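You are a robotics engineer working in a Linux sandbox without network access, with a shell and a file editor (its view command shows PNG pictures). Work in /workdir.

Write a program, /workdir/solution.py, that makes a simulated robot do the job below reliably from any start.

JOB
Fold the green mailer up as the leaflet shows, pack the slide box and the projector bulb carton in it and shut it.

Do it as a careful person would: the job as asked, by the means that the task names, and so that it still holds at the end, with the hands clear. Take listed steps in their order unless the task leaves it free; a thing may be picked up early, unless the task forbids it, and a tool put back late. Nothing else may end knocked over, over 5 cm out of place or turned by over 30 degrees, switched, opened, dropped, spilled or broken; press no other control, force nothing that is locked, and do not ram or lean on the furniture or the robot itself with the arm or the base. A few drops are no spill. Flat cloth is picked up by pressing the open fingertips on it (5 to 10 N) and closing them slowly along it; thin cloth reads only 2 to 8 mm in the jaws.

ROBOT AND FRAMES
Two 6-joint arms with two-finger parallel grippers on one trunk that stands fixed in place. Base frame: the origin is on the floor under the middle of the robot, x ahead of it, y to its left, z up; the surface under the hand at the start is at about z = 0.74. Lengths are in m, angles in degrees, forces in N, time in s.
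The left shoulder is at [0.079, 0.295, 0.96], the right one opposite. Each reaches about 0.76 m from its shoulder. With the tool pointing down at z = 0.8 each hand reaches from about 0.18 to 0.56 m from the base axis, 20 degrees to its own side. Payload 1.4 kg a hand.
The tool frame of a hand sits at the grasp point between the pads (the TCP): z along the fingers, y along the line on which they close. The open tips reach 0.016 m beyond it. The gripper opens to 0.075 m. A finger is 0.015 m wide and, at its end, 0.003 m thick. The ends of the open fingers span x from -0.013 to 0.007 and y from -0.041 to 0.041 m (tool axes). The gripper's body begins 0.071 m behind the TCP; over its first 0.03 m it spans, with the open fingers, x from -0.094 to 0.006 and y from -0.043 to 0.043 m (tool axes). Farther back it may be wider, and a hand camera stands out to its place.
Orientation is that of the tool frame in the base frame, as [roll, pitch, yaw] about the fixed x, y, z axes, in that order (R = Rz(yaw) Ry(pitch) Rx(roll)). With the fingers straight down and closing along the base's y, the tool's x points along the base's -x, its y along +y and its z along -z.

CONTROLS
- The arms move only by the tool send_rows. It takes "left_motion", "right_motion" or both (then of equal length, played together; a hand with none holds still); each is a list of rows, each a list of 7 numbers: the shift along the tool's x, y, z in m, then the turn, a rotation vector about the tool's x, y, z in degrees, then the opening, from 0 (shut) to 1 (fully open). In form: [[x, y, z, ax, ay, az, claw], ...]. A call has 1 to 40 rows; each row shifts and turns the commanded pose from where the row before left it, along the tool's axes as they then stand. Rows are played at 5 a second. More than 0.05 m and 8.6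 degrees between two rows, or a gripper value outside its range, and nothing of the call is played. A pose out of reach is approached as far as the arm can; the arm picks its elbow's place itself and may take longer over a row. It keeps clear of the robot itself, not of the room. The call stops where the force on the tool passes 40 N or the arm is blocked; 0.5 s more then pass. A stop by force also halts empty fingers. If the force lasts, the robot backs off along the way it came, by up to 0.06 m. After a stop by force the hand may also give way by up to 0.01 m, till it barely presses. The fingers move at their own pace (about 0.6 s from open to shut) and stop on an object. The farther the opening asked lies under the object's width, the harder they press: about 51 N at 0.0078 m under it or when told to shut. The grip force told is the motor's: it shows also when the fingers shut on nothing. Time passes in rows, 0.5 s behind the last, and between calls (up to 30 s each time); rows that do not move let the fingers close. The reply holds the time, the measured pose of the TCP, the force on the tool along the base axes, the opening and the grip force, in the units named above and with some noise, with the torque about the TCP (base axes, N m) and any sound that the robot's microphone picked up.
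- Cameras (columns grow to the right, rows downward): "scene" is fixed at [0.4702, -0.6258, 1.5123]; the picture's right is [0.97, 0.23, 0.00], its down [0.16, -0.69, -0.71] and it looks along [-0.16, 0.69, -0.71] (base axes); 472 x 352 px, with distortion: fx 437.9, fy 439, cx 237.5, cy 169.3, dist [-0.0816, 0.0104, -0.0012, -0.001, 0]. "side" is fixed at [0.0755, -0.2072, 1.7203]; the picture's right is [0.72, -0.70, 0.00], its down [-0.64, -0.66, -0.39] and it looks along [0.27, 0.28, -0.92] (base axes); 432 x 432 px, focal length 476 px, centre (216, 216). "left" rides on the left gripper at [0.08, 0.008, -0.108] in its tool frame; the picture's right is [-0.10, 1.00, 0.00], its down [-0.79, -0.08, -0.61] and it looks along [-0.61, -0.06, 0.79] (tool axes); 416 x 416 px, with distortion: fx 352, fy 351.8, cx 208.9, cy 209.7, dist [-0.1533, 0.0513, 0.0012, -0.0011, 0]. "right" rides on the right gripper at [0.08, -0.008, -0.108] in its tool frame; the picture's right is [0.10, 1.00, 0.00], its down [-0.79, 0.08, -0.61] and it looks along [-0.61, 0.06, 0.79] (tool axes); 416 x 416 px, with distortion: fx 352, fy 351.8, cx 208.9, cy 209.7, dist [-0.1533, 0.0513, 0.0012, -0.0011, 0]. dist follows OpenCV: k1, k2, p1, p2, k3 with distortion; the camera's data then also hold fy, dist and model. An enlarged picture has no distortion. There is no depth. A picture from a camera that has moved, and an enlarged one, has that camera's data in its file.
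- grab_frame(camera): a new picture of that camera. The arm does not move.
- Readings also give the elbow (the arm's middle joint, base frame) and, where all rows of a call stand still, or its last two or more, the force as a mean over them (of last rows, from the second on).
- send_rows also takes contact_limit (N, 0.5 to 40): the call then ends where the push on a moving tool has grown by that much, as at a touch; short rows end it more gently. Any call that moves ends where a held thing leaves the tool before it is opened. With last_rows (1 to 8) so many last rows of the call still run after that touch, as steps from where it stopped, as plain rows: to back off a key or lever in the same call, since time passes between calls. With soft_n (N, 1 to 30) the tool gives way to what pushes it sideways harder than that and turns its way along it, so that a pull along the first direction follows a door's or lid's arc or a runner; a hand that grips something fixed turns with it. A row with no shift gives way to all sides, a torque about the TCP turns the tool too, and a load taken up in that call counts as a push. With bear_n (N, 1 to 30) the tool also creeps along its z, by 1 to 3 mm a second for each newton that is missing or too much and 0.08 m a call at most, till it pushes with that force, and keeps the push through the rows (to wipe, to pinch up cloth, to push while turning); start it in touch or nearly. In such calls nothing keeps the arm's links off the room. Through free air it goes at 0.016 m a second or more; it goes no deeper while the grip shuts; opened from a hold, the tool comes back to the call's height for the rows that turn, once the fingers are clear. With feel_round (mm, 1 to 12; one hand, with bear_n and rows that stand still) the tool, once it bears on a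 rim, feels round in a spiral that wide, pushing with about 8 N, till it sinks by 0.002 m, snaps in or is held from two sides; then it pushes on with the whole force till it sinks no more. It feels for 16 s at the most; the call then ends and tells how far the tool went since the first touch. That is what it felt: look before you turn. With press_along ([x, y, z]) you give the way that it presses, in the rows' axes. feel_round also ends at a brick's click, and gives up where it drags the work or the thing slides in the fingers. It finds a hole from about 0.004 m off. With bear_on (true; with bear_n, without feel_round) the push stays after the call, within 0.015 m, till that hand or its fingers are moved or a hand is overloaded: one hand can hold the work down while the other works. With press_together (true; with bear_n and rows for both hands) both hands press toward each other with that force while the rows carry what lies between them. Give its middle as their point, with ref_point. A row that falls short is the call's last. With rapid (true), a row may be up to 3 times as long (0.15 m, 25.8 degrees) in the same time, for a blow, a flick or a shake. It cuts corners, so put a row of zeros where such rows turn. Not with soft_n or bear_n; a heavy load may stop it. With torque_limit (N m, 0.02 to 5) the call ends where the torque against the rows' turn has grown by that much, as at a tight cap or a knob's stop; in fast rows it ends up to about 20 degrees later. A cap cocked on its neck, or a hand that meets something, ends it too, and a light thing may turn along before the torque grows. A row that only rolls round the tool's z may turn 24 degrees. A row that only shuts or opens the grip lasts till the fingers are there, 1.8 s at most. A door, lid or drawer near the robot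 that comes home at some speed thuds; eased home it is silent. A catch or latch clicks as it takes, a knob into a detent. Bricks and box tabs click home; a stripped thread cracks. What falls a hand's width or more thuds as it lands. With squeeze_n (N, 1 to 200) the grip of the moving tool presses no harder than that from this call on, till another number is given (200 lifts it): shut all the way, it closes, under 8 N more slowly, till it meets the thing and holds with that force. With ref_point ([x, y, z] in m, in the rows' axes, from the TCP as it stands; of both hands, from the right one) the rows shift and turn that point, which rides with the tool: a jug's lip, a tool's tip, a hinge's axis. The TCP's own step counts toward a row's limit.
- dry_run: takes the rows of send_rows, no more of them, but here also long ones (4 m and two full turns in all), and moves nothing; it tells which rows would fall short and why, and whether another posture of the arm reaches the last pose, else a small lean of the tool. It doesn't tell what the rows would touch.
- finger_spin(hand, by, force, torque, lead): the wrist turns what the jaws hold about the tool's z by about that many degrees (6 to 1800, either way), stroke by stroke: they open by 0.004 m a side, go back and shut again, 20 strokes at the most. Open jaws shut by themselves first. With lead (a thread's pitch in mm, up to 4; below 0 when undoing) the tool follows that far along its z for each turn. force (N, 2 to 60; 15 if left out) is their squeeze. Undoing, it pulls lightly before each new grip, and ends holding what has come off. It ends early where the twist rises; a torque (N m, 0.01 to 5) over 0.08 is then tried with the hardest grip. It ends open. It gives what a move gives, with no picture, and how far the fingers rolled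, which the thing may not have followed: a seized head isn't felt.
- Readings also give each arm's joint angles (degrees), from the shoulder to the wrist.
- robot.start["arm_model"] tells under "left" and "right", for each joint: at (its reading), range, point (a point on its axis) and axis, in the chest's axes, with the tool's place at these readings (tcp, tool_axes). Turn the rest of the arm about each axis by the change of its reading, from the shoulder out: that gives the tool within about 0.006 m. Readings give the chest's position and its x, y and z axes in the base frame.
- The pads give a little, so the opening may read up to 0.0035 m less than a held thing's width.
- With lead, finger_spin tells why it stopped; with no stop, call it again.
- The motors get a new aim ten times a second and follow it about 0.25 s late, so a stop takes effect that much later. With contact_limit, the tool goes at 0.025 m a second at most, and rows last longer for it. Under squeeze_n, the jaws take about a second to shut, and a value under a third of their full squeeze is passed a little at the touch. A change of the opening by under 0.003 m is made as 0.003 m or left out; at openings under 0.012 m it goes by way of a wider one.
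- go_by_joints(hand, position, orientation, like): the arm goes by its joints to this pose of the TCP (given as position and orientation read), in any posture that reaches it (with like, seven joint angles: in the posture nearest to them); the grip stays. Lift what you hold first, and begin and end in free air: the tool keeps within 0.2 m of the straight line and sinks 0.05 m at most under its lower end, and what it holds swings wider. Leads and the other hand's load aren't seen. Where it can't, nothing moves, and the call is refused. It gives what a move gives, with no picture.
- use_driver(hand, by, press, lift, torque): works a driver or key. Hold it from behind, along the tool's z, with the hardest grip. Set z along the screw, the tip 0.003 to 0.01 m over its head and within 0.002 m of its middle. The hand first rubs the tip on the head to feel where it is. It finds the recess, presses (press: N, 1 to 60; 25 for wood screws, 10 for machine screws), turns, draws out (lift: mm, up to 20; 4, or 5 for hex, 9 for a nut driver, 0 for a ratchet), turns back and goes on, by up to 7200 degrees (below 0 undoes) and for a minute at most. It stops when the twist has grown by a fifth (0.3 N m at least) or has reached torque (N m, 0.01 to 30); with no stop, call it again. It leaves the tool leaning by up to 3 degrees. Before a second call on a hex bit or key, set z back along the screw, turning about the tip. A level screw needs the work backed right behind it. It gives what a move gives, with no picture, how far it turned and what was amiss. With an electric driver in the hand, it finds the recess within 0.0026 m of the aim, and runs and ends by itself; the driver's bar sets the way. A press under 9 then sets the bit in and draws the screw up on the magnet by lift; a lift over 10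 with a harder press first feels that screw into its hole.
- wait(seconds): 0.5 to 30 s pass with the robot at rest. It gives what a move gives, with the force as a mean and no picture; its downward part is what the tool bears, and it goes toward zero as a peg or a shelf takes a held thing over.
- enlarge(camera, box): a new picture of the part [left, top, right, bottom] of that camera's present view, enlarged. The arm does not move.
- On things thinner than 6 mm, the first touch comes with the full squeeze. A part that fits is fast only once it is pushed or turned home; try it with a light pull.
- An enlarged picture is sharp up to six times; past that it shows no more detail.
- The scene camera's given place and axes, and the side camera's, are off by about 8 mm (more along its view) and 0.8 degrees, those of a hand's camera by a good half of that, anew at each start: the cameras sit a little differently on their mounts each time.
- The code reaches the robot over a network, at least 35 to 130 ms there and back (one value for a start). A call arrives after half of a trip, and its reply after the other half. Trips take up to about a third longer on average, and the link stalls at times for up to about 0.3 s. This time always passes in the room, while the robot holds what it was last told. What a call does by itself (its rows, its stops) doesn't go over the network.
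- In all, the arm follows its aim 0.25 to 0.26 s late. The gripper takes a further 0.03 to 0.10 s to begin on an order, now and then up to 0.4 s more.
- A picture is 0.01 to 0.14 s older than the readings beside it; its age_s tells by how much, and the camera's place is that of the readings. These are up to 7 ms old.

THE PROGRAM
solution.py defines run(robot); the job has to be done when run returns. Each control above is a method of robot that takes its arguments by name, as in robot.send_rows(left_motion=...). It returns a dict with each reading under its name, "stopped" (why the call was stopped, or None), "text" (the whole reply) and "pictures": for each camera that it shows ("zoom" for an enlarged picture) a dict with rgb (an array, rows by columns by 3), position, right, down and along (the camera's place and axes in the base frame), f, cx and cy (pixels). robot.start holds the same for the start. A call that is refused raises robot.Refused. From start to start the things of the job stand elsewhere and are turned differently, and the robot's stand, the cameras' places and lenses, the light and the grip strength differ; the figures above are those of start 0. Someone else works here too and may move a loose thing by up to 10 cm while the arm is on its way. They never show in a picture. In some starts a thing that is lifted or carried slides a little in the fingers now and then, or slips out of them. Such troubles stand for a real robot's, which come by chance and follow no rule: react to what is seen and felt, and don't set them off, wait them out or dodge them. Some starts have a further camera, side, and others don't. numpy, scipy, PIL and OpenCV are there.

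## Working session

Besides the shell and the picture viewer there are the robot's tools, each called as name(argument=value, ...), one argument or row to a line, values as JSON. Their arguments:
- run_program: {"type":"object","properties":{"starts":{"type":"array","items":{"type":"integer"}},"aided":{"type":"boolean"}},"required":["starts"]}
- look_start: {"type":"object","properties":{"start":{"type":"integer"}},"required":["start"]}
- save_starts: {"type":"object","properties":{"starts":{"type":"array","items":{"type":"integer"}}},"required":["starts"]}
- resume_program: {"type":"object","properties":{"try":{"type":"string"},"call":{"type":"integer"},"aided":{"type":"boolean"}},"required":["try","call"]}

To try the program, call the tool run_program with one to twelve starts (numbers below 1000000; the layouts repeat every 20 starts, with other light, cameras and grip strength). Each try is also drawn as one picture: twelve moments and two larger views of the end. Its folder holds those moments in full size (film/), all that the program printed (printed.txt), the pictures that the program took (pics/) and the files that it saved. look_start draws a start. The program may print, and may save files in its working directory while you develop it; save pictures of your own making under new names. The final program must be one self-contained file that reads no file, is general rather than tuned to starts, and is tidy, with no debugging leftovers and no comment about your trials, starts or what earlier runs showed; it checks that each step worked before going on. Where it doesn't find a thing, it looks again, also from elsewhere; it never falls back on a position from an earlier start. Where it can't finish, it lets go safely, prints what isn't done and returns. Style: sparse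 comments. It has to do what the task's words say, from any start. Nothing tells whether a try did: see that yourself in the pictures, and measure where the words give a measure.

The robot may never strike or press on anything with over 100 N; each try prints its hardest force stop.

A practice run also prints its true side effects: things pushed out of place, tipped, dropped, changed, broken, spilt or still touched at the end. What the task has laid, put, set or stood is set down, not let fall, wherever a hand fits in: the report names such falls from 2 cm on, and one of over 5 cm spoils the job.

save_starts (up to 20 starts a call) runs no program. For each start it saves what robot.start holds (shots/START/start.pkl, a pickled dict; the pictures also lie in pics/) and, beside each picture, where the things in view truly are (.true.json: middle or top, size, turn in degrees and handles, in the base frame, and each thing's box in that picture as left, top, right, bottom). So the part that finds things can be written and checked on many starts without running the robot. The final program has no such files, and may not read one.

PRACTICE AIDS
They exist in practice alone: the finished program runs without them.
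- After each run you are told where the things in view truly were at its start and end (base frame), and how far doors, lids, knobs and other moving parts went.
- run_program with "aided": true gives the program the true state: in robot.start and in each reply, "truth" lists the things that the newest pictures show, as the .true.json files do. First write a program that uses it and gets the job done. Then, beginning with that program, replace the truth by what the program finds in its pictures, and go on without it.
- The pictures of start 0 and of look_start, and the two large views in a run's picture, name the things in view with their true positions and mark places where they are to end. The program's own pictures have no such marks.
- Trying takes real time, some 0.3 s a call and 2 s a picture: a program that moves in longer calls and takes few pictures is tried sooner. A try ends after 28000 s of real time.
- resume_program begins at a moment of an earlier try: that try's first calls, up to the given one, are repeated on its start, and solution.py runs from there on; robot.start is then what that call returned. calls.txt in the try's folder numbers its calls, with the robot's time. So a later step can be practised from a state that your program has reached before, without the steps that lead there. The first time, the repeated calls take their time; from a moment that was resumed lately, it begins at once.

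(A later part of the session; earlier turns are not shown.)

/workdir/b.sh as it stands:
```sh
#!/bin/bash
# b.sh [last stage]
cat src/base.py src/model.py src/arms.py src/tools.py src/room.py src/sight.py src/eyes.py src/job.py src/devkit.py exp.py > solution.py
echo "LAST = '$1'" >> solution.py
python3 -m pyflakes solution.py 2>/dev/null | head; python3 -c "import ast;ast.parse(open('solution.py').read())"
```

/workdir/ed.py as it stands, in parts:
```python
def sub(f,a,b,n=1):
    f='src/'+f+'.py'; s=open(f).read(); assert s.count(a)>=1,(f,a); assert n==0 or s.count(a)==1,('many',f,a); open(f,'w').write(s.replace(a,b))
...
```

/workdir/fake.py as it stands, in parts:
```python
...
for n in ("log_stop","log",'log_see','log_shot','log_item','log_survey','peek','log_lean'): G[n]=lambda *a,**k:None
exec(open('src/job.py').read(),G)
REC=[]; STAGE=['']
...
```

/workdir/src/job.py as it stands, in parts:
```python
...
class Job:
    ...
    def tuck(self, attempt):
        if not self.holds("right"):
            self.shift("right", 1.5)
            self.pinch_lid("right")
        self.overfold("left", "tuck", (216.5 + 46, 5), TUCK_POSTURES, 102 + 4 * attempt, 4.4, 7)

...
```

```bash
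cd /workdir && cat src/base.py src/model.py src/arms.py src/tools.py src/room.py
```

```text
import re
from contextlib import contextmanager, suppress
from copy import copy

import cv2
import numpy as np
from scipy.linalg import block_diag
from scipy.optimize import least_squares
from scipy.spatial.transform import Rotation as Rot

X, Y, Z = np.eye(3)
SIDES = ("left", "right")


def unit(v):
    v = np.asarray(v, float)
    return v / np.sqrt(v @ v)


def rot(axis, deg):
    x, y, z = unit(axis)
    K, a = np.array([[0, -z, y], [z, 0, -x], [-y, x, 0]]), np.radians(deg)
    return np.eye(3) + np.sin(a) * K + (1 - np.cos(a)) * K @ K


def pose(p=(0, 0, 0), R=np.eye(3)):
    T = np.eye(4)
    T[:3, :3], T[:3, 3] = R, p
    return T


def inv(T):
    return pose(-T[:3, :3].T @ T[:3, 3], T[:3, :3].T)


def at(T, p):
    return np.asarray(p, float) @ T[:3, :3].T + T[:3, 3]


def about(point, axis, deg):
    R = rot(axis, deg)
    return pose(point - R @ np.asarray(point, float), R)


def turn_of(R):
    return Rot.from_matrix(R).as_rotvec(degrees=True)


def misfit(A, B):
    D = inv(A) @ B
    return np.r_[D[:3, 3], turn_of(D[:3, :3])]


def axes(z, y):
    """Tool orientation with the fingers along z, closing as nearly along y as they can."""
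    z = unit(z)
    x = unit(np.cross(y, z))
    return np.column_stack([x, np.cross(z, x), z])


def blend(A, B, s, roll=0.0):
    """The pose at the share s of the way from A to B, which includes that roll about z."""
    R = A[:3, :3] @ Rot.from_rotvec(s * turn_of(A[:3, :3].T @ B[:3, :3] @ rot(Z, -roll)), degrees=True).as_matrix()
    return pose(A[:3, 3] + s * (B[:3, 3] - A[:3, 3]), R @ rot(Z, s * roll))


def swing(a, b, axis):
    """The angle about axis that takes a toward b."""
    return np.degrees(np.arctan2(np.cross(a, b) @ axis, a @ b - (a @ axis) * (b @ axis)))


class Kin:
    """One arm's kinematics in the base frame."""

    def __init__(self, model, chest):
        use = [0, 1, 3, 4, 5, 6]
        self.q0 = np.array(model["at"])[use]
        self.lo, self.hi = np.array(model["range"])[use].T
        self.point = p = np.array(model["point"])[use] + chest
        self.axis = a = np.array([unit(model["axis"][i]) for i in use])
        self.tool = pose(np.add(model["tcp"], chest), Rot.from_matrix(np.array(model["tool_axes"]).T).as_matrix())
        self.wrist = p[5] + (p[4] - p[5]) @ a[5] * a[5]

    def chain(self, q):
        """The tool's pose, and each joint's place and axis."""
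        R, t, points, spins = np.eye(3), np.zeros(3), [], []
        for a, p, d in zip(self.axis, self.point, q - self.q0):
            points.append(R @ p + t)
            spins.append(R @ a)
            J = rot(a, d)
            R, t = R @ J, t + R @ (p - J @ p)
        return pose(t, R) @ self.tool, np.array(points), np.array(spins)

    def solve(self, T):
        """Joint angles for the pose T, and the degrees to spare at the tightest joint (below 0: out of reach)."""
        p, a, w = self.point, self.axis, self.wrist
        D = T @ inv(self.tool)
        pan = swing(w - p[0], at(D, w) - p[0], a[0])
        D = about(p[0], a[0], -pan) @ D
        roll = D[:3, :3] @ a[5]
        bend = np.degrees(np.arccos(np.clip(roll @ a[1], -1, 1)) - np.arccos(a[5] @ a[1])) * np.sign(np.cross(a[1], a[5]) @ a[4])
        pitch = swing(rot(a[4], bend) @ a[5], roll, a[1])
        spin = swing(a[4], (rot(a[1], pitch) @ rot(a[4], bend)).T @ D[:3, :3] @ a[4], a[5])
        upper, fore = p[2] - p[1], p[3] - p[2]
        span = at(D, w) - rot(a[1], pitch) @ (w - p[3]) - p[1]
        cosine = (span @ span - upper @ upper - fore @ fore) / (2 * np.linalg.norm(upper) * np.linalg.norm(fore))
        elbow = np.degrees(np.arccos(np.clip(cosine, -1, 1))) - swing(upper, fore, a[1])
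        lift = swing(upper + rot(a[1], elbow) @ fore, span, a[1])
        q = (self.q0 + [pan, lift, elbow, pitch - lift - elbow, bend, spin] + 180) % 360 - 180
        return q, min((q - self.lo).min(), (self.hi - q).min(), 200 * (0.99 - cosine))


def mm(*v):
    return np.array(v, float) / 1000


HALF = 0.0015


def blank():
    """The mailer's panels as name: (parent, hinge point, hinge axis, outline). Its x points to the lid, its y to the left."""
    def both(*half):
        return mm(*half, *[(u, -v) for u, v in half[::-1]])

    panels = {
        "base": (None, None, None, both((-51.7, 83.3), (51.7, 83.3))),
        "front": ("base", mm(-51.7, 0, 0), Y, both((-106.3, 0.1), (-109.2, 7.1), (-116.3, 10), (-116.3, 80), (-51.7, 80))),
        "back": ("base", mm(51.7, 0, 0), -Y, both((51.7, 80), (116.7, 80))),
        "lid": ("back", mm(116.7, 0, 0), -Y, both((116.7, 72), (216.5, 72))),
        "tuck": ("lid", mm(216.5, 0, 0), -Y, both((216.5, 67.5), (254.6, 67.5), (264.6, 64.8), (271.9, 57.5), (274.6, 47.5))),
    }
    ear = [(54.8, 80), (54.8, 123.6), (58.5, 127.2), (98.7, 127.2), (113, 101.7), (113.5, 80)]
    wing = [(119.5, 72), (122, 84.3), (126.8, 96.5), (134, 106.6), (145.4, 116.7), (161.6, 128), (190, 128), (208.5, 72)]
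    for side, s in (("left", 1), ("right", -1)):
        for name, parent, hinge, outline in (
                ("front ear", "front", 80, [(-u, v) for u, v in ear]),
                ("back ear", "back", 80, ear),
                ("wing", "lid", 72, wing),
                ("outer", "base", 83.3, [(-53, 83.3), (-53, 148.3), (53, 148.3), (53, 83.3)]),
                ("top", side + " outer", 148.3, [(-48.8, 148.3), (-48.7, 155.3), (48.7, 155.3), (48.8, 148.3)]),
                ("inner", side + " top", 155.3, [(-48.7, 155.3), (-46, 218.3), (46, 218.3), (48.7, 155.3)])):
            panels[side + " " + name] = (parent, mm(0, s * hinge, 0), s * X, mm(*outline) * [1, s])
    return panels


PANELS = blank()
CREASES = list(PANELS)[1:]


def panel_poses(frame, angle):
    out = {"base": frame}
    for name in CREASES:
        parent, point, axis, _ = PANELS[name]
        out[name] = out[parent] @ about(point, axis, angle[name]) if angle.get(name) else out[parent]
    return out


STIFF = np.array([80.0, 80, 80, 10, 10, 10])
FLEX = np.array([0, 0.01, 0.16, 0.33, 0, 0])
SLACK = np.array([0.13, 0.36, 0.16, 0.2, 0.23, 0.17])
FULL = 0.075
TIP = mm(0, 0, 16)


class Trouble(Exception):
    pass


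class Arm:
    """One arm: turns true poses into commands, and readings into true poses."""

    def __init__(self, side, start):
        self.side = side
        self.kin = Kin(start["arm_model"][side], np.array(start["chest position"]))
        self.offset, self.stand = np.zeros(6), np.eye(4)
        self.update(start)
        self.gap, self.cmd, self.adrift = self.opening, self.read, False
        self.taken = None  # where the item in the hand came from
        self.resync()
        self.trail = [self.aim]

    def resync(self):
        self.push, self.way = np.zeros((2, 6))
        self.aim = self.true()
        self.aim_q = self.solve(self.aim)[0]

    def update(self, reply):
        s = self.side
        self.read = pose(reply[s + "_position"], Rot.from_euler("xyz", reply[s + "_orientation"], degrees=True).as_matrix())
        self.q = self.kin.solve(self.read)[0]
        self.force = np.array(reply.get(s + "_mean force", reply[s + "_contact_force"]))
        self.opening = reply[s + "_finger_gap"]

    def torques(self, q, push):
        """Joint torques from the arm's weight, and from a push: a force and a torque at the TCP."""
        F, p, a = self.kin.chain(q)
        centres = np.array([p[0], (p[1] + p[2]) / 2, (p[2] + p[3]) / 2, p[4], p[5], at(F, [-0.04, 0, -0.08])])
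        weights = 9.81 * np.array([0, 1.2, 1.0, 0.5, 0.4, 0.7])
        moment = np.cumsum((weights[:, None] * centres)[::-1], 0)[::-1] - np.cumsum(weights[::-1])[::-1, None] * p
        return (a * np.cross(moment, -Z)).sum(1), np.cross(a, F[:3, 3] - p) @ push[:3] + a @ push[3:]

    def bent(self, q):
        return q + FLEX * np.subtract(*self.torques(q, self.push))

    def true_q(self):
        return self.bent(self.q) + self.offset

    def true(self):
        return self.stand @ self.kin.chain(self.true_q())[0]

    def solve(self, T):
        return self.kin.solve(inv(self.stand) @ T)

    def raised(self, T, height):
        """T lifted to that height, or as near it as the arm reaches: a list of one pose or none."""
        lifts = np.arange(height - T[2, 3], 0, -0.02)
        return [P for P in (pose(Z * lift) @ T for lift in lifts) if self.solve(P)[1] > 4][:1]

    def long_roll(self, T):
        """The wrist's roll on the way to T, where it is so long that the shortest turn might go the wrong way round."""
        roll = (self.solve(T)[0] - self.aim_q)[5] * (self.kin.axis[5] @ self.kin.tool[:3, 2])
        return roll if abs(roll) > 130 else 0.0

    def order(self, T, gap, push, tip):
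        """The command that takes the tool to the true pose T, where it pushes with that force. At the end of its reach it leans about its tip."""
        for leaned in range(16):
            q, spare = self.solve(T)
            way = np.clip(self.way + (q - self.aim_q) / 0.08, -1, 1)
            weight, load = self.torques(q, push)
            motors = q - self.offset - FLEX * (weight - load) + np.degrees(load / STIFF) + SLACK * way
            motors[5] += np.clip(np.clip(motors[5], self.kin.lo[5] + 2, self.kin.hi[5] - 2) - motors[5], -6, 6)
            cmd = self.kin.chain(motors)[0]
            if spare > -3 and self.kin.solve(cmd)[1] > 1.5:
                break
            T = about(at(T, tip), np.cross(T[:3, 2], (at(T, -10 * TIP) - self.kin.point[0]) * [1, 1, 0]), 1) @ T
        else:
            raise Trouble(f"the {self.side} hand cannot reach {T[:3, 3].round(3)}")
        log_lean(leaned)
        self.trail = self.trail + [T] if push.any() else [T]
        self.aim, self.aim_q, self.way, self.gap, self.push = T, q, way, gap, push
        return cmd, gap

    def relative(self, orders):
        rows = []
        for cmd, gap in orders:
            D, self.cmd = inv(self.cmd) @ cmd, cmd
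            rows.append([*map(float, D[:3, 3]), *map(float, turn_of(D[:3, :3])), float(np.clip(gap / FULL, 0, 1))])
        return rows


class Goal:
    """A tool pose, an opening and a push; what is None stays. The tool's point tip goes there in a line, and bears the push."""

    def __init__(self, T=None, gap=None, push=None, tip=TIP, twist=0.0):
        self.T, self.gap, self.push, self.tip, self.twist = T, gap, push, tip, twist


class Arms:
    def __init__(self, robot):
        self.robot, self.now, self.clicks = robot, robot.start, 0
        self.arm = {s: Arm(s, robot.start) for s in SIDES}

    def __getitem__(self, side):
        return self.arm[side]

    def listen(self, reply):
        self.clicks += "click" in reply["text"]
        return reply

    def take(self, reply):
        self.now = self.listen(reply)
        for a in self.arm.values():
            a.update(reply)

    def wait(self, seconds):
        self.take(self.robot.wait(seconds=seconds))

    def go(self, paths, step=0.03, turn=7.5, rest=0, **options):
        """Moves the hands through their lists of goals, in step with each other."""
        paths = {s: p if isinstance(p, list) else [p] for s, p in paths.items()}
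        plans = {s: copy(self[s]) for s in paths}
        rows = {s: [] for s in paths}
        for k in range(max(map(len, paths.values()))):
            legs, n = {}, 1
            for s, path in paths.items():
                a, g = plans[s], path[k] if k < len(path) else Goal()
                T = a.aim if g.T is None else g.T
                A, B, roll = a.aim @ pose(g.tip), T @ pose(g.tip), a.long_roll(T)
                push = a.push if g.push is None else np.r_[g.push, np.cross(B[:3, :3] @ g.tip, g.push) + g.twist * Z]
                legs[s] = (A, B, roll, g.tip, np.r_[a.gap, a.push], np.r_[a.gap if g.gap is None else g.gap, push])
                n = max(n, np.linalg.norm(B[:3, 3] - A[:3, 3]) / step, np.linalg.norm(push - a.push) / 5,
                        50 * np.linalg.norm(turn_of(A[:3, :3].T @ blend(A, B, 0.02, roll)[:3, :3])) / turn)
            for f in np.linspace(0, 1, int(np.ceil(n - 1e-6)) + 1)[1:]:
                for s, (A, B, roll, tip, old, new) in legs.items():
                    mix = old + f * (new - old)
                    rows[s].append(plans[s].order(blend(A, B, f, roll) @ pose(-tip), mix[0], mix[1:], tip))
        for s in paths:
            vars(self[s]).update(vars(plans[s]))
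        self.play({s: r + r[-1:] * rest for s, r in rows.items()}, **options)
        for a in map(self.arm.get, paths):
            if a.adrift and not a.push.any() and at(a.aim, TIP)[2] > 0.785:
                self.wait(0.5)
                log('drift')
                a.cmd, a.adrift = a.kin.chain(a.q + SLACK * a.way)[0], False

    def play(self, orders, **options):
        """Sends the commands. A call that ends because a row falls a little short, because card slips from the fingers or at a single jolt, goes on."""
        jolts = 0
        while all(orders.values()):
            passed = {s: [self[s].cmd] + [cmd for cmd, _ in o] for s, o in orders.items()}
            rows = {s + "_motion": self[s].relative(o[:40]) for s, o in orders.items()}
            long = any(np.linalg.norm(r[:3]) > 0.049 or np.linalg.norm(r[3:6]) > 8.5 for rs in rows.values() for r in rs)
            self.take(self.robot.send_rows(**rows, **options, **({"rapid": True} if long else {})))
            stopped, done, fatal = self.now["stopped"], 40, False
            shorts = re.findall(r"(left|right) hand out of reach.*?row (\d+).*?short by ([\d.]+) m and ([\d.]+)", self.now["text"])
            if stopped:
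                log_stop(stopped, orders)
                row, slipped = re.search(r"row (\d+)", stopped), "held thing" in stopped
                done, jolts = int(row[1]) if row else 40, jolts + (0.4 if slipped else 1)
                if slipped:
                    fatal = any(self[s].taken is not None for s in orders)
                    for s in orders:
                        self[s].taken = None
                else:
                    fatal = any(np.linalg.norm(self[s].push[:3]) > 19 for s in orders)
                    done = np.argmin(sum(np.linalg.norm([T[:3, 3] - self[s].read[:3, 3] for T in passed[s][:done]], axis=1) for s in orders))
                fatal |= jolts > 1
                orders = self.resumed({s: o[min(done, len(o) - 1):] for s, o in orders.items()})
            else:
                if shorts:
                    log(f'SHORT {shorts} ' + re.search(r"out of reach(.{0,70})", self.now["text"])[1])
                    done, fatal = int(shorts[0][1]), any(float(m) > 0.02 or float(deg) > 12 for *_, m, deg in shorts)
                    for s in orders:
                        self[s].cmd = passed[s][done]
                for s, _, m, deg in shorts:
                    step = np.linalg.norm(misfit(*passed[s][done - 1:done + 1]).reshape(2, 3), axis=1) @ (500, 1)
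                    back = min(1, (500 * float(m) + float(deg)) / (step + 1e-6))
                    self[s].cmd, self[s].adrift = blend(self[s].cmd, passed[s][done - 1], back), True
                orders = {s: o[done:] for s, o in orders.items()}
            if fatal:
                for s in orders:
                    self[s].resync()
                raise Trouble(f"a move ended early ({stopped or 'out of reach'})")

    def resumed(self, left_over):
        """A stop tells both hands to stay where they are. These orders ease them back into what they were doing."""
        orders, count = {}, max(map(len, left_over.values()))
        for s, a in self.arm.items():
            rest = left_over.get(s, [(a.cmd, a.gap)] * count)
            orders[s] = [(blend(a.read, rest[0][0], f), rest[0][1]) for f in (0.35, 0.7)] + rest
            a.cmd, a.adrift = a.read, True
        return orders



MIRROR = np.diag([1.0, -1, 1, 1])


def other(side):
    return SIDES[1 - SIDES.index(side)]


def lean(out, near=0.0, closing=Y):
    """A left hand's orientation: from upright its wrist leans to the left by out and toward the robot by near."""
    return axes(-(rot(X, -out) @ rot(Y, -near) @ Z), closing)


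def placed(p, R, tip=TIP):
    """The tool pose that has its point tip at p, which is in mm."""
    return pose(mm(*p) - R @ tip, R)


def sided(side, T):
    return T if side == "left" else MIRROR @ T @ MIRROR


def aimed(tilt, bearing=0.0, roll=0.0):
    """A left hand's orientation: the wrist is tilted from upright toward the left, and from there by bearing toward the robot.
    With no roll the fingers close in the plane of the tilt; a roll of 90 has the camera under the hand."""
    return rot(Z, bearing) @ rot(X, -tilt) @ rot(Z, -roll) @ np.diag([-1.0, 1, -1])


TABLE = 0.74
SIZE = {"slide box": mm(100, 54, 19), "bulb carton": mm(85, 40, 19)}
LABEL = {"slide box": mm(87, 41), "bulb carton": mm(76, 31)}
LENGTH = 0.2746
PARK = {"left": pose([0.47, 0.3, TABLE]), "right": pose([0.455, -0.272, TABLE])}


def station(x):
    return pose([x, 0, TABLE + HALF])


def rectangle(T, low, high):
    return at(T, [(low[0], low[1], 0), (high[0], low[1], 0), (high[0], high[1], 0), (low[0], high[1], 0)])


def footprint(name, T, fingers=0.0):
    half = SIZE[name] / 2 + fingers * Y
    return rectangle(T, -half, half)


def sweep(A, B):
    """The ground that the flat mailer covers on its way from A to B."""
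    return [at(blend(A, B, s), np.pad(p[3], ((0, 0), (0, 1)))) for s in np.linspace(0, 1, 12) for p in PANELS.values()]


ELBOW_ROOM = [rectangle(station(0), mm(150, -232), mm(575, 245)), rectangle(station(0), mm(270, -340), mm(392, 340))]
TABLE_HALVES = [np.mgrid[0.25:0.7:5j, -0.05:0.5:5j, TABLE:TABLE:1j].reshape(3, -1).T * (1, s, 1) for s in (1, -1)]


class Ground:
    """How far places on the table are from a set of outlines."""

    CELL, CORNER = 0.004, np.array([0, -0.7])

    def __init__(self, outlines):
        free = np.ones((350, 250), np.uint8)
        for outline in outlines:
            cv2.fillPoly(free, [self.cells(outline)], 0)
        self.room = self.CELL * cv2.distanceTransform(free, cv2.DIST_L2, 5)

    def cells(self, points):
        return np.clip((points[:, :2] - self.CORNER) / self.CELL + 0.5, 0, (249, 349)).astype(np.int32)

    def around(self, outline):
        edge = np.linspace(outline, np.roll(outline, 1, 0), 12).reshape(-1, 3)
        return self.room[tuple(self.cells(edge).T[::-1])].min()


def grasps(steep=False):
    """Tool poses in an item's frame, the best first. The last ones take a far item by its near end."""
    leans = [(pitch, 0, 0) for pitch in ((0, 12) if steep else (12, 0, 25, -15, 35, -30))]
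    leans += [] if steep else [(pitch, roll, 0) for pitch in (12, 30, -30) for roll in (10, -10)] + [(pitch, roll, 22) for pitch in (35, 44) for roll in (0, 10, -10)]
    return [pose(R=rot(Z, yaw)) @ placed((-end, 0, 9 + abs(pitch) / 10), rot(Y, -pitch) @ rot(X, roll) @ lean(0)) for pitch, roll, end in leans for yaw in (0, 180)]


def spots(side):
    """Places to put an item down on that side, the best first."""
    best = PARK[side]
    grid = [pose([x, y, TABLE], rot(Z, yaw)) for x in np.arange(0.325, 0.5, 0.015) for y in np.arange(-0.28, 0.3, 0.0125) for yaw in (0, 90)
            if (x < 0.48 or yaw) and y * best[1, 3] > 0]
    return [best] + sorted(grid, key=lambda T: np.linalg.norm(T[:3, 3] - best[:3, 3]))
```

```bash
cd /workdir && cat src/sight.py src/eyes.py src/devkit.py
```

```text
def chart():
    """A map of the flat blank that numbers its panels, and points along their edges: panel, place, outward normal, cut or creased."""
    cells, rim = np.full((1000, 1200), 255, np.uint8), []
    for k, (*_, outline) in enumerate(PANELS.values()):
        cv2.fillPoly(cells, [np.round(16 * (2000 * outline + (300, 500))).astype(np.int32)], k, shift=4)
        outward = np.sign(cv2.contourArea(outline.astype(np.float32), True))
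        for a, b in zip(outline, np.roll(outline, -1, 0)):
            n = int(np.linalg.norm(b - a) / 0.005)
            rim += [(k, *(a + (i + 0.5) / n * (b - a)), 0, *np.cross([*unit(b - a), 0], outward * Z)) for i in range(n)]
    rim = np.array(rim)
    return cells, rim[:, 0].astype(int), rim[:, 1:4], rim[:, 4:]


def panel_at(p):
    cell = np.clip(2000 * p[..., :2] + (300.5, 500.5), 0, (1199, 999)).astype(int)
    return CHART[cell[..., 1], cell[..., 0]]


def lineage(name):
    return [name] + lineage(PANELS[name][0]) if name else []


CHART, RIM_PANEL, RIM, RIM_OUT = chart()
CUT = panel_at(RIM + 0.001 * RIM_OUT) == 255
MOVES = np.array([[name in lineage(panel) for name in ["base"] * 6 + CREASES] for panel in PANELS])


def stacked(frame, angle):
    return np.array(list(panel_poses(frame, angle).values()))


def faces(angle, step):
    """Points all over the mailer, in its own frame."""
    p = np.mgrid[-0.12:0.28:step, -0.22:0.22:step, :1].reshape(3, -1).T
    return np.vstack([at(T, p[panel_at(p) == k]) for k, T in enumerate(stacked(np.eye(4), angle))])


def box(xs, ys, zs):
    return [(x, y, z) for x in xs for y in ys for z in zs]


def arm_parts(arm):
    """Sets of points whose hulls cover an arm."""
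    g = 500 * arm.opening
    T, joints = arm.true(), at(arm.stand, arm.kin.chain(arm.true_q())[1])
    hand = [box((-6, 8), (s * g, s * (g + 3)), [16]) + box((-85, 8), (s * g, s * (g + 22)), [-55]) for s in (1, -1)]
    hand += [box((-98, 8), (-g - 45, g + 45), (-55, -90)), box((-80, -10), (-35, 35), (-90, -200))]
    hand += [box((-15, 75), (-12, 12), (-118, -130)), box((70, 106), (-26, 26), (-112, -140))]
    links = np.vstack([np.linspace(a, b, 12) for a, b in zip(joints[:4], joints[1:5])])
    return [at(T, mm(*part)) for part in hand] + [p + 0.036 * np.array(box(*[(-1, 1)] * 3)) for p in links]


def camera_pose(cam):
    return pose(cam["position"], Rot.from_matrix(np.column_stack([cam["right"], cam["down"], cam["along"]])).as_matrix())


def nudge(x):
    return pose(x[:3], Rot.from_rotvec(x[3:6], degrees=True).as_matrix())


def twists(T):
    """The motions of a shift along each axis of T and of a degree's turn about it."""
    a = T[:3, :3].T
    return np.block([[a, 0 * a], [np.radians(np.cross(T[:3, 3], a)), np.radians(a)]])


class View:
    """A picture without distortion, taken from the pose T. What the arms hide counts as unknown."""

    def __init__(self, name, cam, T, hulls):
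        self.name, self.T, self.told = name, T, camera_pose(cam)
        self.f, self.c = np.array([cam["f"], cam.get("fy", cam["f"])]), np.array([cam["cx"], cam["cy"]])
        K = np.array([[self.f[0], 0, self.c[0]], [0, self.f[1], self.c[1]], [0, 0, 1]])
        self.rgb = cv2.undistort(np.float32(cam["rgb"]), K, np.array(cam.get("dist", np.zeros(5)), float))
        free = np.ones(self.rgb.shape[:2], np.uint8)
        for hull in hulls:
            if at(inv(T), hull)[:, 2].min() > 0.012:
                cv2.fillConvexPoly(free, cv2.convexHull(self.project(hull).astype(np.int32)), 0)
        self.free = np.float32(cv2.erode(free, np.ones((9, 9))))
        self.light = cv2.GaussianBlur(self.rgb[..., 1] + 6, (0, 0), 4)
        self.tint = cv2.GaussianBlur(self.rgb @ np.float32([-0.59, 1, -0.41]), (0, 0), 0.7) / self.light / 0.3
        self.green = np.float32(np.clip(3 * self.tint - 1.5, -self.free, 1))

    def paint(self, name):
        """How much each pixel has of an item's colour."""
        if name == "slide box":
            return self.free * np.clip(-self.tint - 0.4, 0, 1)
        return self.free * np.clip(2.5 * cv2.GaussianBlur(self.rgb @ np.float32([-0.85, 0, 1]), (0, 0), 0.7) / self.light - 0.1, 0, 1)

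    def project(self, P):
        local = at(inv(self.T), P)
        return np.where(local[..., 2:] > 0.01, local[..., :2] / np.maximum(local[..., 2:], 0.01) * self.f + self.c, -99)

    def rays(self, uv):
        return np.c_[(uv - self.c) / self.f, np.ones(len(uv))] @ self.T[:3, :3].T

    def read(self, image, uv):
        return cv2.remap(image, np.float32(uv).reshape(len(uv), -1, 2), None, cv2.INTER_LINEAR).reshape(uv.shape[:-1])

    def cast(self, poses, uv):
        """The number of the panel that each pixel would show, or -1."""
        eye = np.einsum("kij,ki->kj", poses[:, :3, :3], self.T[:3, 3] - poses[:, :3, 3])[:, None]
        rays = self.rays(uv) @ poses[:, :3, :3] + 1e-12
        depth = (np.sign(eye[..., 2]) * HALF - eye[..., 2]) / rays[..., 2]
        hit = (panel_at(eye + depth[..., None] * rays) == np.arange(len(poses))[:, None]) & (depth > 0)
        return np.where(hit.any(0), np.where(hit, depth, 9).argmin(0), -1)

    def edges(self, poses, reach):
        """Looks for the ends of the green faces, up to reach from where they should be.
        For each point: how clear its edge is, how far out it lies, how it answers a twist, and its panel."""
        R, eye = poses[RIM_PANEL, :3, :3], self.T[:3, 3]
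        P, out = np.einsum("nij,nj->ni", R, RIM) + poses[RIM_PANEL, :3, 3], np.einsum("nij,nj->ni", R, RIM_OUT)
        P += HALF * R[..., 2] * np.sign(((eye - P) * R[..., 2]).sum(1))[:, None]
        across = np.cross(P - eye, np.cross(R[..., 2], out))
        across *= (np.sign((across * out).sum(1)) / np.linalg.norm(across, axis=1))[:, None]
        uv, normal = self.project(P), across @ self.T[:3, :2]
        normal /= np.linalg.norm(normal, axis=1)[:, None] + 1e-9
        scale = ((self.project(P + 0.001 * across) - uv) * normal).sum(1) / 0.001
        k = np.flatnonzero((self.read(self.free, uv + 2 * normal) > 0.9) & (scale > 0))
        rind = CUT[k] * 2 * HALF * scale[k] * np.sign(((eye - P[k]) * out[k]).sum(1)) * np.abs((R[k, :, 2] * across[k]).sum(1))
        k = k[(self.cast(poses, uv[k] - 2 * normal[k]) == RIM_PANEL[k]) & ((self.cast(poses, uv[k] + 3 * normal[k]) < 0) | (rind > 1.5))]
        if not len(k):
            return np.zeros(0), np.zeros(0), np.zeros((0, 6)), k
        span = np.linspace(-1, 1, 31)
        steps = np.maximum(3, reach * scale[k])[:, None] * span
        half = np.maximum(1.2, steps[:, 16:17])
        inner, outer = (uv[k, None] + (steps + s * half)[..., None] * normal[k, None] for s in (-1, 1))
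        behind, beyond = self.read(self.tint, inner), self.read(self.tint, outer)
        drop = behind - beyond
        liked = drop * (behind > 0.4) * (beyond < 0.55) * self.read(self.free, outer) * (1 - 0.4 * span ** 2)
        n, best = np.arange(len(k)), liked[:, 1:-1].argmax(1) + 1
        a, b, c = (drop[n, best + i] for i in (-1, 0, 1))
        miss = (steps[n, best] + steps[:, 16] * np.clip(0.5 * (a - c) / np.minimum(a - 2 * b + c, -1e-6), -1, 1)) / scale[k]
        return np.clip(4 * liked[n, best] - 0.8, 0, 1), miss, np.c_[across[k], np.cross(P[k], across[k])], RIM_PANEL[k]

    def agreement(self, poses):
        """How well the mailer, laid out so, explains the picture: by its area and by its edges."""
        step = np.clip(0.005 * self.f[0] / np.linalg.norm(poses[0, :3, 3] - self.T[:3, 3]), 5, 9)
        uv = np.mgrid[2:self.rgb.shape[1]:step, 2:self.rgb.shape[0]:step].reshape(2, -1).T
        green = self.read(self.green, uv)
        clear, miss, _, _ = self.edges(poses, 0.004)
        return green[green != 0] @ (self.cast(poses, uv[green != 0]) >= 0) + 2 * (clear * np.exp(-(miss / 0.003) ** 2) - 0.3).sum()


def level(T, shift, yaw):
    return pose(T[:3, 3] + shift, rot(Z, yaw) @ T[:3, :3])


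def scan(probes, T, reach, turn, count=10):
    """The pose near T, on the table, where the probes gather most evidence. A probe is a view, its evidence, and points that ride on T."""
    shifts = np.mgrid[-1:1:(2 * count + 1) * 1j, -1:1:(2 * count + 1) * 1j, :1].reshape(3, -1).T * reach
    yaws = np.linspace(-turn, turn, 2 * count + 1)
    scores = np.array([sum(view.read(image, view.project(at(level(T, 0, yaw), points) + shifts[:, None])).sum(1) for view, image, points in probes) for yaw in yaws])
    yaw, shift = np.unravel_index((scores - 1e-3 * np.abs(yaws)[:, None] - np.linalg.norm(shifts, axis=1)).argmax(), scores.shape)
    return level(T, shifts[shift], yaws[yaw]), scores.max()


def fit(views, frame, angle, spread, play, reaches=(0.012, 0.008, 0.005, 0.003, 0.002)):
    """Fits the mailer's frame and creases, each within its spread, to the edges seen. Each view may move by the play.
    Returns them with the information matrix of all these unknowns, and the share of edges found."""
    sigma = np.r_[spread, np.tile(np.repeat(play, 3), len(views))]
    x, n, cameras = np.zeros(len(sigma)), len(spread), [v.T for v in views]
    now, bent = frame, angle
    for reach in reaches:
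        poses = stacked(now, bent)
        hinges = [(at(T, PANELS[c][1]), np.radians(T[:3, :3] @ PANELS[c][2])) for c, T in zip(CREASES, poses[1:])]
        motions = np.vstack([twists(now)] + [np.r_[np.cross(p, a), a] for p, a in hinges])
        seen = [v.edges(poses, reach) for v in views]
        J = np.hstack([np.vstack([W @ motions.T * MOVES[panel] for _, _, W, panel in seen]), block_diag(*[-s[2] @ twists(v.T).T for s, v in zip(seen, views)])])
        clear, miss = (np.concatenate([s[i] for s in seen]) for i in (0, 1))
        step = np.zeros(len(x))
        for width in (0.8 * reach, 0.5 * reach, 0.3 * reach, 0.3 * reach):
            weight = clear / (1 + ((miss - J @ step) / width) ** 2) ** 2 / (0.001 + 0.1 * reach) ** 2
            information = J.T * weight @ J + np.diag(sigma ** -2.0)
            step = np.linalg.solve(information, J.T * weight @ miss - x / sigma ** 2)
        x += step
        now, bent = frame @ nudge(x), {c: angle[c] + d for c, d in zip(CREASES, x[6:])}
        for v, T, d in zip(views, cameras, x[n:].reshape(-1, 6)):
            v.T = T @ nudge(d)
    return now, bent, information, ((clear > 0.5) & (np.abs(miss) < 0.0015)).sum() / (len(clear) + 10)


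def ring(name, grow):
    """Points round an item's label."""
    corners = rectangle(pose(Z * SIZE[name][2]), -LABEL[name] / 2 - grow, LABEL[name] / 2 + grow)
    return np.linspace(corners, np.roll(corners, 1, 0), 8)[1:-1].reshape(-1, 3)


def label_score(view, name, T):
    """How clearly the view shows the item's label at T, from 0 to 1."""
    paint, seen = view.paint(name), view.read(view.free, view.project(at(T, ring(name, 0))[None])).sum()
    return sum(sign * view.read(paint, view.project(at(T, ring(name, sign * 0.0025))[None])).sum() for sign in (1, -1)) / max(seen, 18)


def match_label(views, name, near):
    if not views:
        return 0, near
    probes = [(v, sign * v.paint(name), ring(name, sign * 0.0025)) for v in views for sign in (1, -1)]
    T = scan(probes, scan(probes, near, 0.03, 90)[0], 0.005, 8, 7)[0]
    return max(label_score(v, name, T) for v in views), T


def candidates(views, name):
    """Poses on the table where the item's colour shows, the likeliest first."""
    top = np.mgrid[0.15:0.8:0.005, -0.6:0.6:0.005, :1].transpose(1, 2, 3, 0)[:, :, 0] + Z * (TABLE + SIZE[name][2])
    amount, seen = np.zeros((2, *top.shape[:2]), np.float32)
    for v in views:
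        amount += v.read(v.paint(name), v.project(top))
        seen += v.read(v.free, v.project(top))
    amount = cv2.GaussianBlur(amount / (seen + 1), (0, 0), 6)
    peaks = sorted(np.argwhere((amount == cv2.dilate(amount, np.ones((9, 9)))) & (amount > 0.015)), key=lambda k: -amount[tuple(k)])
    matches = [match_label(views, name, pose([*top[tuple(k)][:2], TABLE])) for k in peaks[:8]]
    return [T for score, T in sorted(matches, key=lambda m: -m[0]) if score > 0.06]


def track(views, frame, angle, doubt, loose):
    """Follows the mailer from its last frame and angles. The creases in doubt are searched over their ranges, the loose ones may
    have given a little. Returns the frame, the angles and the share of edges found."""
    cameras, angle = [v.T for v in views], dict(angle)
    spread = np.r_[0.01, 0.01, 0.001, 1, 1, 4, [12 if c in doubt else 4 if c in loose else 1e-6 for c in CREASES]]
    for reaches in ((0.016, 0.012, 0.008, 0.005), (0.008, 0.005, 0.003, 0.002)):
        for c, (low, high) in doubt.items():
            options = np.arange(low, high + 1, 4.0)
            angle[c] = max(options, key=lambda a: sum(v.agreement(stacked(frame, {**angle, c: a})) for v in views) - 0.05 * abs(a - angle[c]))
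        for v, T in zip(views, cameras):
            v.T = T
        frame, angle, _, share = fit(views, frame, angle, spread, (0.001, 0.12), reaches)
    return frame, {**angle, **{c: np.clip(angle[c], *span) for c, span in doubt.items()}}, share




RIGID = np.full(6 + len(CREASES), 1e-6)


class Eyes:
    """The cameras, and where they truly are."""

    def __init__(self, robot, arms):
        self.robot, self.arms, self.lens = robot, arms, robot.start["pictures"]
        self.fixed = [name for name in self.lens if name not in SIDES]
        self.slip = {name: np.eye(4) for name in self.lens}
        self.mount = {s: inv(arms[s].read) @ camera_pose(self.lens[s]) for s in SIDES}

    def place(self, name, told, q):
        if name in SIDES:
            a = self.arms[name]
            told = a.stand @ a.kin.chain(q + a.offset)[0] @ self.mount[name]
        return told @ self.slip[name]

    def view(self, name, cam):
        told = camera_pose(cam)
        q = self.arms[name].bent(self.arms[name].kin.solve(told @ inv(self.mount[name]))[0]) if name in SIDES else None
        view = View(name, cam, self.place(name, told, q), [part for s in SIDES for part in arm_parts(self.arms[s])])
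        view.q = q
        return view

    def grab(self, name):
        return self.view(name, self.arms.listen(self.robot.grab_frame(camera=name))["pictures"][name])

    def sees(self, name, points):
        """The share of these points that a picture would show."""
        T = self.arms[name].read @ self.mount[name] if name in SIDES else camera_pose(self.lens[name])
        view = self.view(name, dict(self.lens[name], position=T[:3, 3], right=T[:3, 0], down=T[:3, 1], along=T[:3, 2]))
        return view.read(view.free, view.project(points[None])).mean()

    def look(self, points, least=0.2, margin=12):
        """Pictures of these points from all cameras that show enough of them."""
        return [self.grab(name) if name in SIDES else self.zoom(name, points, margin) for name in self.lens if self.sees(name, points) > least]

    def zoom(self, name, points, margin=12):
        """A picture from a fixed camera, enlarged round these points."""
        whole = self.view(name, self.lens[name])
        uv, size = whole.project(points), whole.free.shape[::-1]
        low, high = np.clip(uv.min(0) - margin, 0, size), np.clip(uv.max(0) + margin, 0, size)
        if (high - low).min() < 24:
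            return self.grab(name)
        reply = self.robot.enlarge(camera=name, box=[int(x) for x in (*low, *high)])
        return self.view(name, self.arms.listen(reply)["pictures"]["zoom"])

    def align(self, view, frame, reach):
        """Moves a view till it shows the flat blank at that frame. Tells whether it is found."""
        flat = dict.fromkeys(CREASES, 0.0)
        view.T = frame @ inv(scan([(view, view.green, faces(flat, 0.016))], frame, reach, 200 * reach, 8)[0]) @ view.T
        fit([view], frame, flat, RIGID, (0.02, 3), (0.03, 0.02, 0.012))
        *_, information, share = fit([view], frame, flat, RIGID, (0.02, 3))
        view.blur, view.frame = np.linalg.inv(information[-6:, -6:]), frame
        return share > 0.55

    def calibrate(self, views, frame):
        """Finds the joints' offsets, the cameras' slips and the blank's frame that agree best with these aligned views.
        Returns the frame and each view's misfit, in standard deviations."""
        camera = np.array([0.006, 0.006, 0.012, 0.6, 0.6, 0.6])
        sigma = np.r_[0.1, 0.1, 20, np.tile([2.5] * 6 + [0.003, 0.003, 0.003, 0.5, 1, 0.1], 2), np.ravel([camera * (0.6 if n in SIDES else 1) for n in self.lens])]

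        def adopt(x):
            for a, (offset, stand) in zip(map(self.arms.__getitem__, SIDES), x[3:27].reshape(2, 2, 6)):
                a.offset, a.stand = offset, pose(a.kin.point[0]) @ nudge(stand) @ pose(-a.kin.point[0])
            self.slip = dict(zip(self.lens, map(nudge, x[27:].reshape(-1, 6))))
            return level(frame, [x[0], x[1], 0], x[2])

        def weight(v):
            blur = v.blur + np.diag(np.repeat((2e-4, 0.03), 3) ** 2)
            if v.name in SIDES:
                J = np.array([misfit(*(self.place(v.name, None, v.q + d) for d in (0, step))) for step in np.diag(np.repeat((0.08, 0.12), 3))])
                blur += J.T @ J
            return np.linalg.inv(np.linalg.cholesky(blur))

        def residuals(x):
            F = adopt(x * sigma)
            return np.r_[np.ravel([w @ misfit(F @ inv(v.frame) @ v.T, self.place(v.name, v.told, v.q)) for v, w in zip(views, weights)]), x]

        weights = [weight(v) for v in views]
        x = least_squares(residuals, np.zeros(len(sigma)), method="lm", ftol=1e-3).x
        best = least_squares(residuals, x, loss="soft_l1", f_scale=2, ftol=1e-3)
        return adopt(best.x * sigma), np.sqrt((best.fun[:6 * len(views)].reshape(-1, 6) ** 2).mean(1))


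import pickle, glob, os, builtins


def print(*a, **k):
    with open('log.txt', 'a') as f:
        builtins.print(*a, **k, file=f)


class Counted:
    def __init__(self, robot, n=0):
        self.robot, self.n, self.start, self.Refused, self.time = robot, n, robot.start, robot.Refused, robot.start['time']
        self.truth = {t['name']: t for t in robot.start.get('truth', [])}

    def __getattr__(self, name):
        def call(**k):
            self.n += 1
            r = getattr(self.robot, name)(**k)
            self.time = r.get('time', self.time)
            if name in ('grab_frame', 'enlarge'):
                self.truth.update({t['name']: t for t in r.get('truth', [])})
            else:
                self.truth = {}
            return r
        return call


_init = View.__init__
def _keep(self, *a):
    _init(self, *a)
    self.args = a
View.__init__ = _keep


def nick(n):
    return "".join(w[0].upper() if w in ("left", "right") else w[:2] for w in n.split())


def f3(v, k=1000):
    return "[" + " ".join(f"{x*k:.0f}" for x in v) + "]"


def true_frame():
    t = RB.truth.get("green mailer")
    return t and pose([*t["centre"][:2], 0.7415], rot(Z, (t["yaw"] + 180) % 180 - 90))


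def true_angles():
    return {t["name"][13:].replace(" wall top", " top").replace(" wall", "").replace("lid wing", "wing").replace(" flap", "").replace("lid tuck", "tuck"): t["now"]
            for t in RB.truth.values() if "now" in t and t["name"].startswith("green mailer ")}


def true_item(name):
    return next((pose([*t["centre"][:2], t["centre"][2] - .0095], rot(Z, t["yaw"])) for n, t in RB.truth.items() if n.endswith(name) and 'goal' not in n), None)


def gauge():
    return JOB.__dict__.get('gauge', np.eye(4))


def log(tag, s=None):
    if s is None:
        return print(tag)
    a, Mi = JOB.arms[s], inv(JOB.frame)
    print(tag, s[0], f3(at(Mi @ a.aim, TIP)), 'e', f3(at(Mi @ a.true(), TIP) - at(Mi @ a.aim, TIP)), f'g{a.opening*1000:.1f}', f3(a.force, 1) if np.linalg.norm(a.force) > 22 else '')


def log_stop(stopped, orders):
    import sys
    f, names = sys._getframe(1), []
    while f:
        names.append(f'{f.f_code.co_name}'); f = f.f_back
    print('STOP', stopped[8:80], '<'.join(names[2:6]), *[f"{s[0]} {f3(at(inv(JOB.frame) @ a.true(), TIP))} F{f3(a.force, 1)} q{f3(a.q, 1)}" for s, a in JOB.arms.arm.items() if s in orders])


def log_shot(s, on=True):
    if on:
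        v = JOB.eyes.grab(s)
        cv2.imwrite(f'shot_{RB.n:03d}.png', np.uint8(v.rgb[:, :, ::-1].clip(0, 255)))


def log_lean(n):
    if n > 7:
        print(f'~{n}', end=' ')


def log_see(views, frame, B, doubt, share):
    import sys
    F, A, before = true_frame(), true_angles(), (JOB.frame, JOB.angle)
    last = JOB.__dict__.setdefault('shown', dict.fromkeys(CREASES, 0.0))
    s = ' '.join(f"{nick(c)}={B[c]:.0f}" + (f"/{A[c]:.0f}" if c in A and abs(A[c] - B[c]) > 2.5 else '' if c in A else '?')
                 for c in CREASES if c in doubt or abs(A.get(c, B[c]) - last[c]) > 2.5 or abs(A.get(c, B[c]) - B[c]) > 12)
    last.update({c: A.get(c, B[c]) for c in CREASES if c in doubt or abs(A.get(c, B[c]) - last[c]) > 2.5})
    e = '' if F is None else misfit(gauge() @ F, frame)[[0, 1, 5]] * (1000, 1000, 1)
    f = sys._getframe(2)
    print(f' @{RB.n} {f.f_code.co_name}', f3(frame[:2, 3]), f'{swing(X, frame[:3, 0], Z):.0f}', ('E' + f3(e, 1)) if len(e) and np.abs(e).max() > 3.5 else '', f's{share:.1f}' if share < .55 else '', s)
    pickle.dump(([v.args for v in views], before, doubt, frame, B, RB.truth, gauge()), open(f'see_{RB.n:03d}.pkl', 'wb'))


def log_item(views, name, near, T, score):
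    G = true_item(name)
    e = None if G is None or T is None else misfit(gauge() @ G, T)
    print(f' @{RB.n} item', name[:5], f'{score:.2f}', None if T is None else f3(T[:3, 3]), '' if e is None else f3([*e[:3] * 1000, (e[5] + 90) % 180 - 90], 1))
    pickle.dump(([v.args for v in views], name, near, T, RB.truth, gauge()), open(f'item_{RB.n:03d}_{name[:2]}.pkl', 'wb'))


def log_survey(views, chi):
    F = true_frame()
    if F is not None:
        JOB.gauge = JOB.frame @ inv(F)
    print('survey', [sum(v.name == s for v in views) for s in SIDES], len(views), f'chi {np.median(chi):.2f} {chi.max():.2f}', '' if F is None else f3(misfit(F, JOB.frame)[[0, 1, 5]] * (1000, 1000, 1), 1),
          *[f3(JOB.arms[s].offset, 1) for s in SIDES])


def peek(p=(0, 0, 40), h=.2):
    for n in JOB.eyes.fixed:
        JOB.eyes.zoom(n, at(JOB.frame, mm(*p) + h * np.array(box((-1, 1), (-1, 1), (0,)))))


def save(name):
    arms = JOB.arms
    arms.wait(0.5)
    pickle.dump((RB.n, RB.time, name, {k: v for k, v in JOB.eyes.__dict__.items() if k not in ('robot', 'arms')}, {k: v for k, v in JOB.__dict__.items() if k not in ('arms', 'robot', 'eyes')},
                 {s: {k: v for k, v in arms[s].__dict__.items() if k != 'kin'} for s in SIDES}, MODEL), open(f'cp_{name}.pkl', 'wb'))
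    print(f'== {name} {RB.n} t={RB.time:.0f}')


def begin(robot, cls):
    """Returns the name of the last stage that is done."""
    global RB, JOB, MODEL
    done = None
    if robot.start['time'] > 0:
        cks = [pickle.load(open(f, 'rb')) for f in sorted(glob.glob('/workdir/runs/*/cp_*.pkl'), reverse=True)[:900]]
        best = min(cks, key=lambda ck: abs(ck[1] - robot.start['time']) / 10 + 300 * sum(np.abs(ck[5][s]['read'][:3, 3] - robot.start[s + '_position']).max() for s in SIDES))
        print('resuming', best[2], best[0], round(best[1] - robot.start['time'], 2))
        n, _, done, eyes, job, arms, MODEL = best
        robot.start['arm_model'], robot.start['pictures'] = MODEL, eyes['lens']
        RB = Counted(robot, n)
        JOB = cls(RB)
        JOB.__dict__.update(job)
        JOB.eyes.__dict__.update(eyes)
        for s in SIDES:
            JOB.arms[s].__dict__.update(arms[s])
    else:
        RB, MODEL = Counted(robot), robot.start['arm_model']
        JOB = cls(RB)
    return done


def run(robot):
    done = begin(robot, Job)
    stages = [s.__name__ for _, s in STEPS]
    stages = stages[stages.index(done) + 1:] if done else stages
    try:
        for name in stages[:stages.index(LAST) + 1] if LAST in stages else stages:
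            getattr(JOB, name)()
            save(name)
    except Trouble as e:
        print("TROUBLE", e)
        peek()
        JOB.withdraw()
```

```bash
cd /workdir && python3 - <<'E'
from ed import *
sub('src/job.py', "102 + 4 * attempt, 4.4, 7)", "102 + 4 * attempt, 4.4, 5)")
E
./b.sh && python3 fake.py 2>&1 | tail -5; cat ed.py | head -30; cat lg.sh st.sh
```

```text
2190
0.305 raise_back 191 spare 7 lean 0 plate 61
0.305 front_wall 175 spare 6 lean 0 plate 18
0.305 lid_flaps 316 spare 2 lean 2 plate 67
[(0, 'survey'), (1, 'square'), (2, 'raise_back'), (3, 'back_wall'), (4, 'front_wall'), (5, 'ears'), (6, 'left_wall'), (7, 'right_wall'), (8, 'pack'), (9, 'lid_flaps'), (10, 'close')]
def sub(f,a,b,n=1):
    f='src/'+f+'.py'; s=open(f).read(); assert s.count(a)>=1,(f,a); assert n==0 or s.count(a)==1,('many',f,a); open(f,'w').write(s.replace(a,b))
def method(f,name,new,indent='    '):
    import re
    f='src/'+f+'.py'; s=open(f).read()
    m=re.search(rf'^{indent}def {name}\(.*?(?=^{indent}[^\s]|^[^\s]|\Z)',s,re.S|re.M); assert m,name
    tail='\n\n' if indent else '\n\n\n'
    open(f,'w').write(s[:m.start()]+(new.strip('\n')+tail if new else '')+s[m.end():])
#!/bin/bash
# lg.sh run from_stage [to_stage] : part of each log
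for d in runs/$1_start*; do echo "#### ${d##*_}"; awk -v a="$2" -v b="$3" 'BEGIN{p=(a=="")} p{print} $1=="=="&&$2==a{p=1} $1=="=="&&$2==b{exit}' $d/log.txt | cut -c1-170; done
#!/bin/bash
# st.sh run n : how each ended
for d in runs/$1_start*; do echo "#### ${d##*_} $(grep '==' $d/log.txt | tail -1) $(grep -i error $d/printed.txt | tail -1 | cut -c1-150)"; grep -v '^==\|^end' $d/log.txt | tail -${2:-1} | cut -c1-200; doneTraceback (most recent call last):
  File "<stdin>", line 2, in <module>
  File "/workdir/ed.py", line 2, in sub
    f='src/'+f+'.py'; s=open(f).read(); assert s.count(a)>=1,(f,a); assert n==0 or s.count(a)==1,('many',f,a); open(f,'w').write(s.replace(a,b))
                        ~~~~^^^
FileNotFoundError: [Errno 2] No such file or directory: 'src/src/job.py.py'
```

```bash
cd /workdir && python3 - <<'E'
from ed import *
sub('job', "102 + 4 * attempt, 4.4, 7)", "102 + 4 * attempt, 4.4, 5)")
E
./b.sh && python3 fake.py 2>&1 | tail -3
```

```text
0.305 front_wall 175 spare 6 lean 0 plate 18
0.305 lid_flaps 316 spare 2 lean 2 plate 67
[(0, 'survey'), (1, 'square'), (2, 'raise_back'), (3, 'back_wall'), (4, 'front_wall'), (5, 'ears'), (6, 'left_wall'), (7, 'right_wall'), (8, 'pack'), (9, 'lid_flaps'), (10, 'close')]
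```

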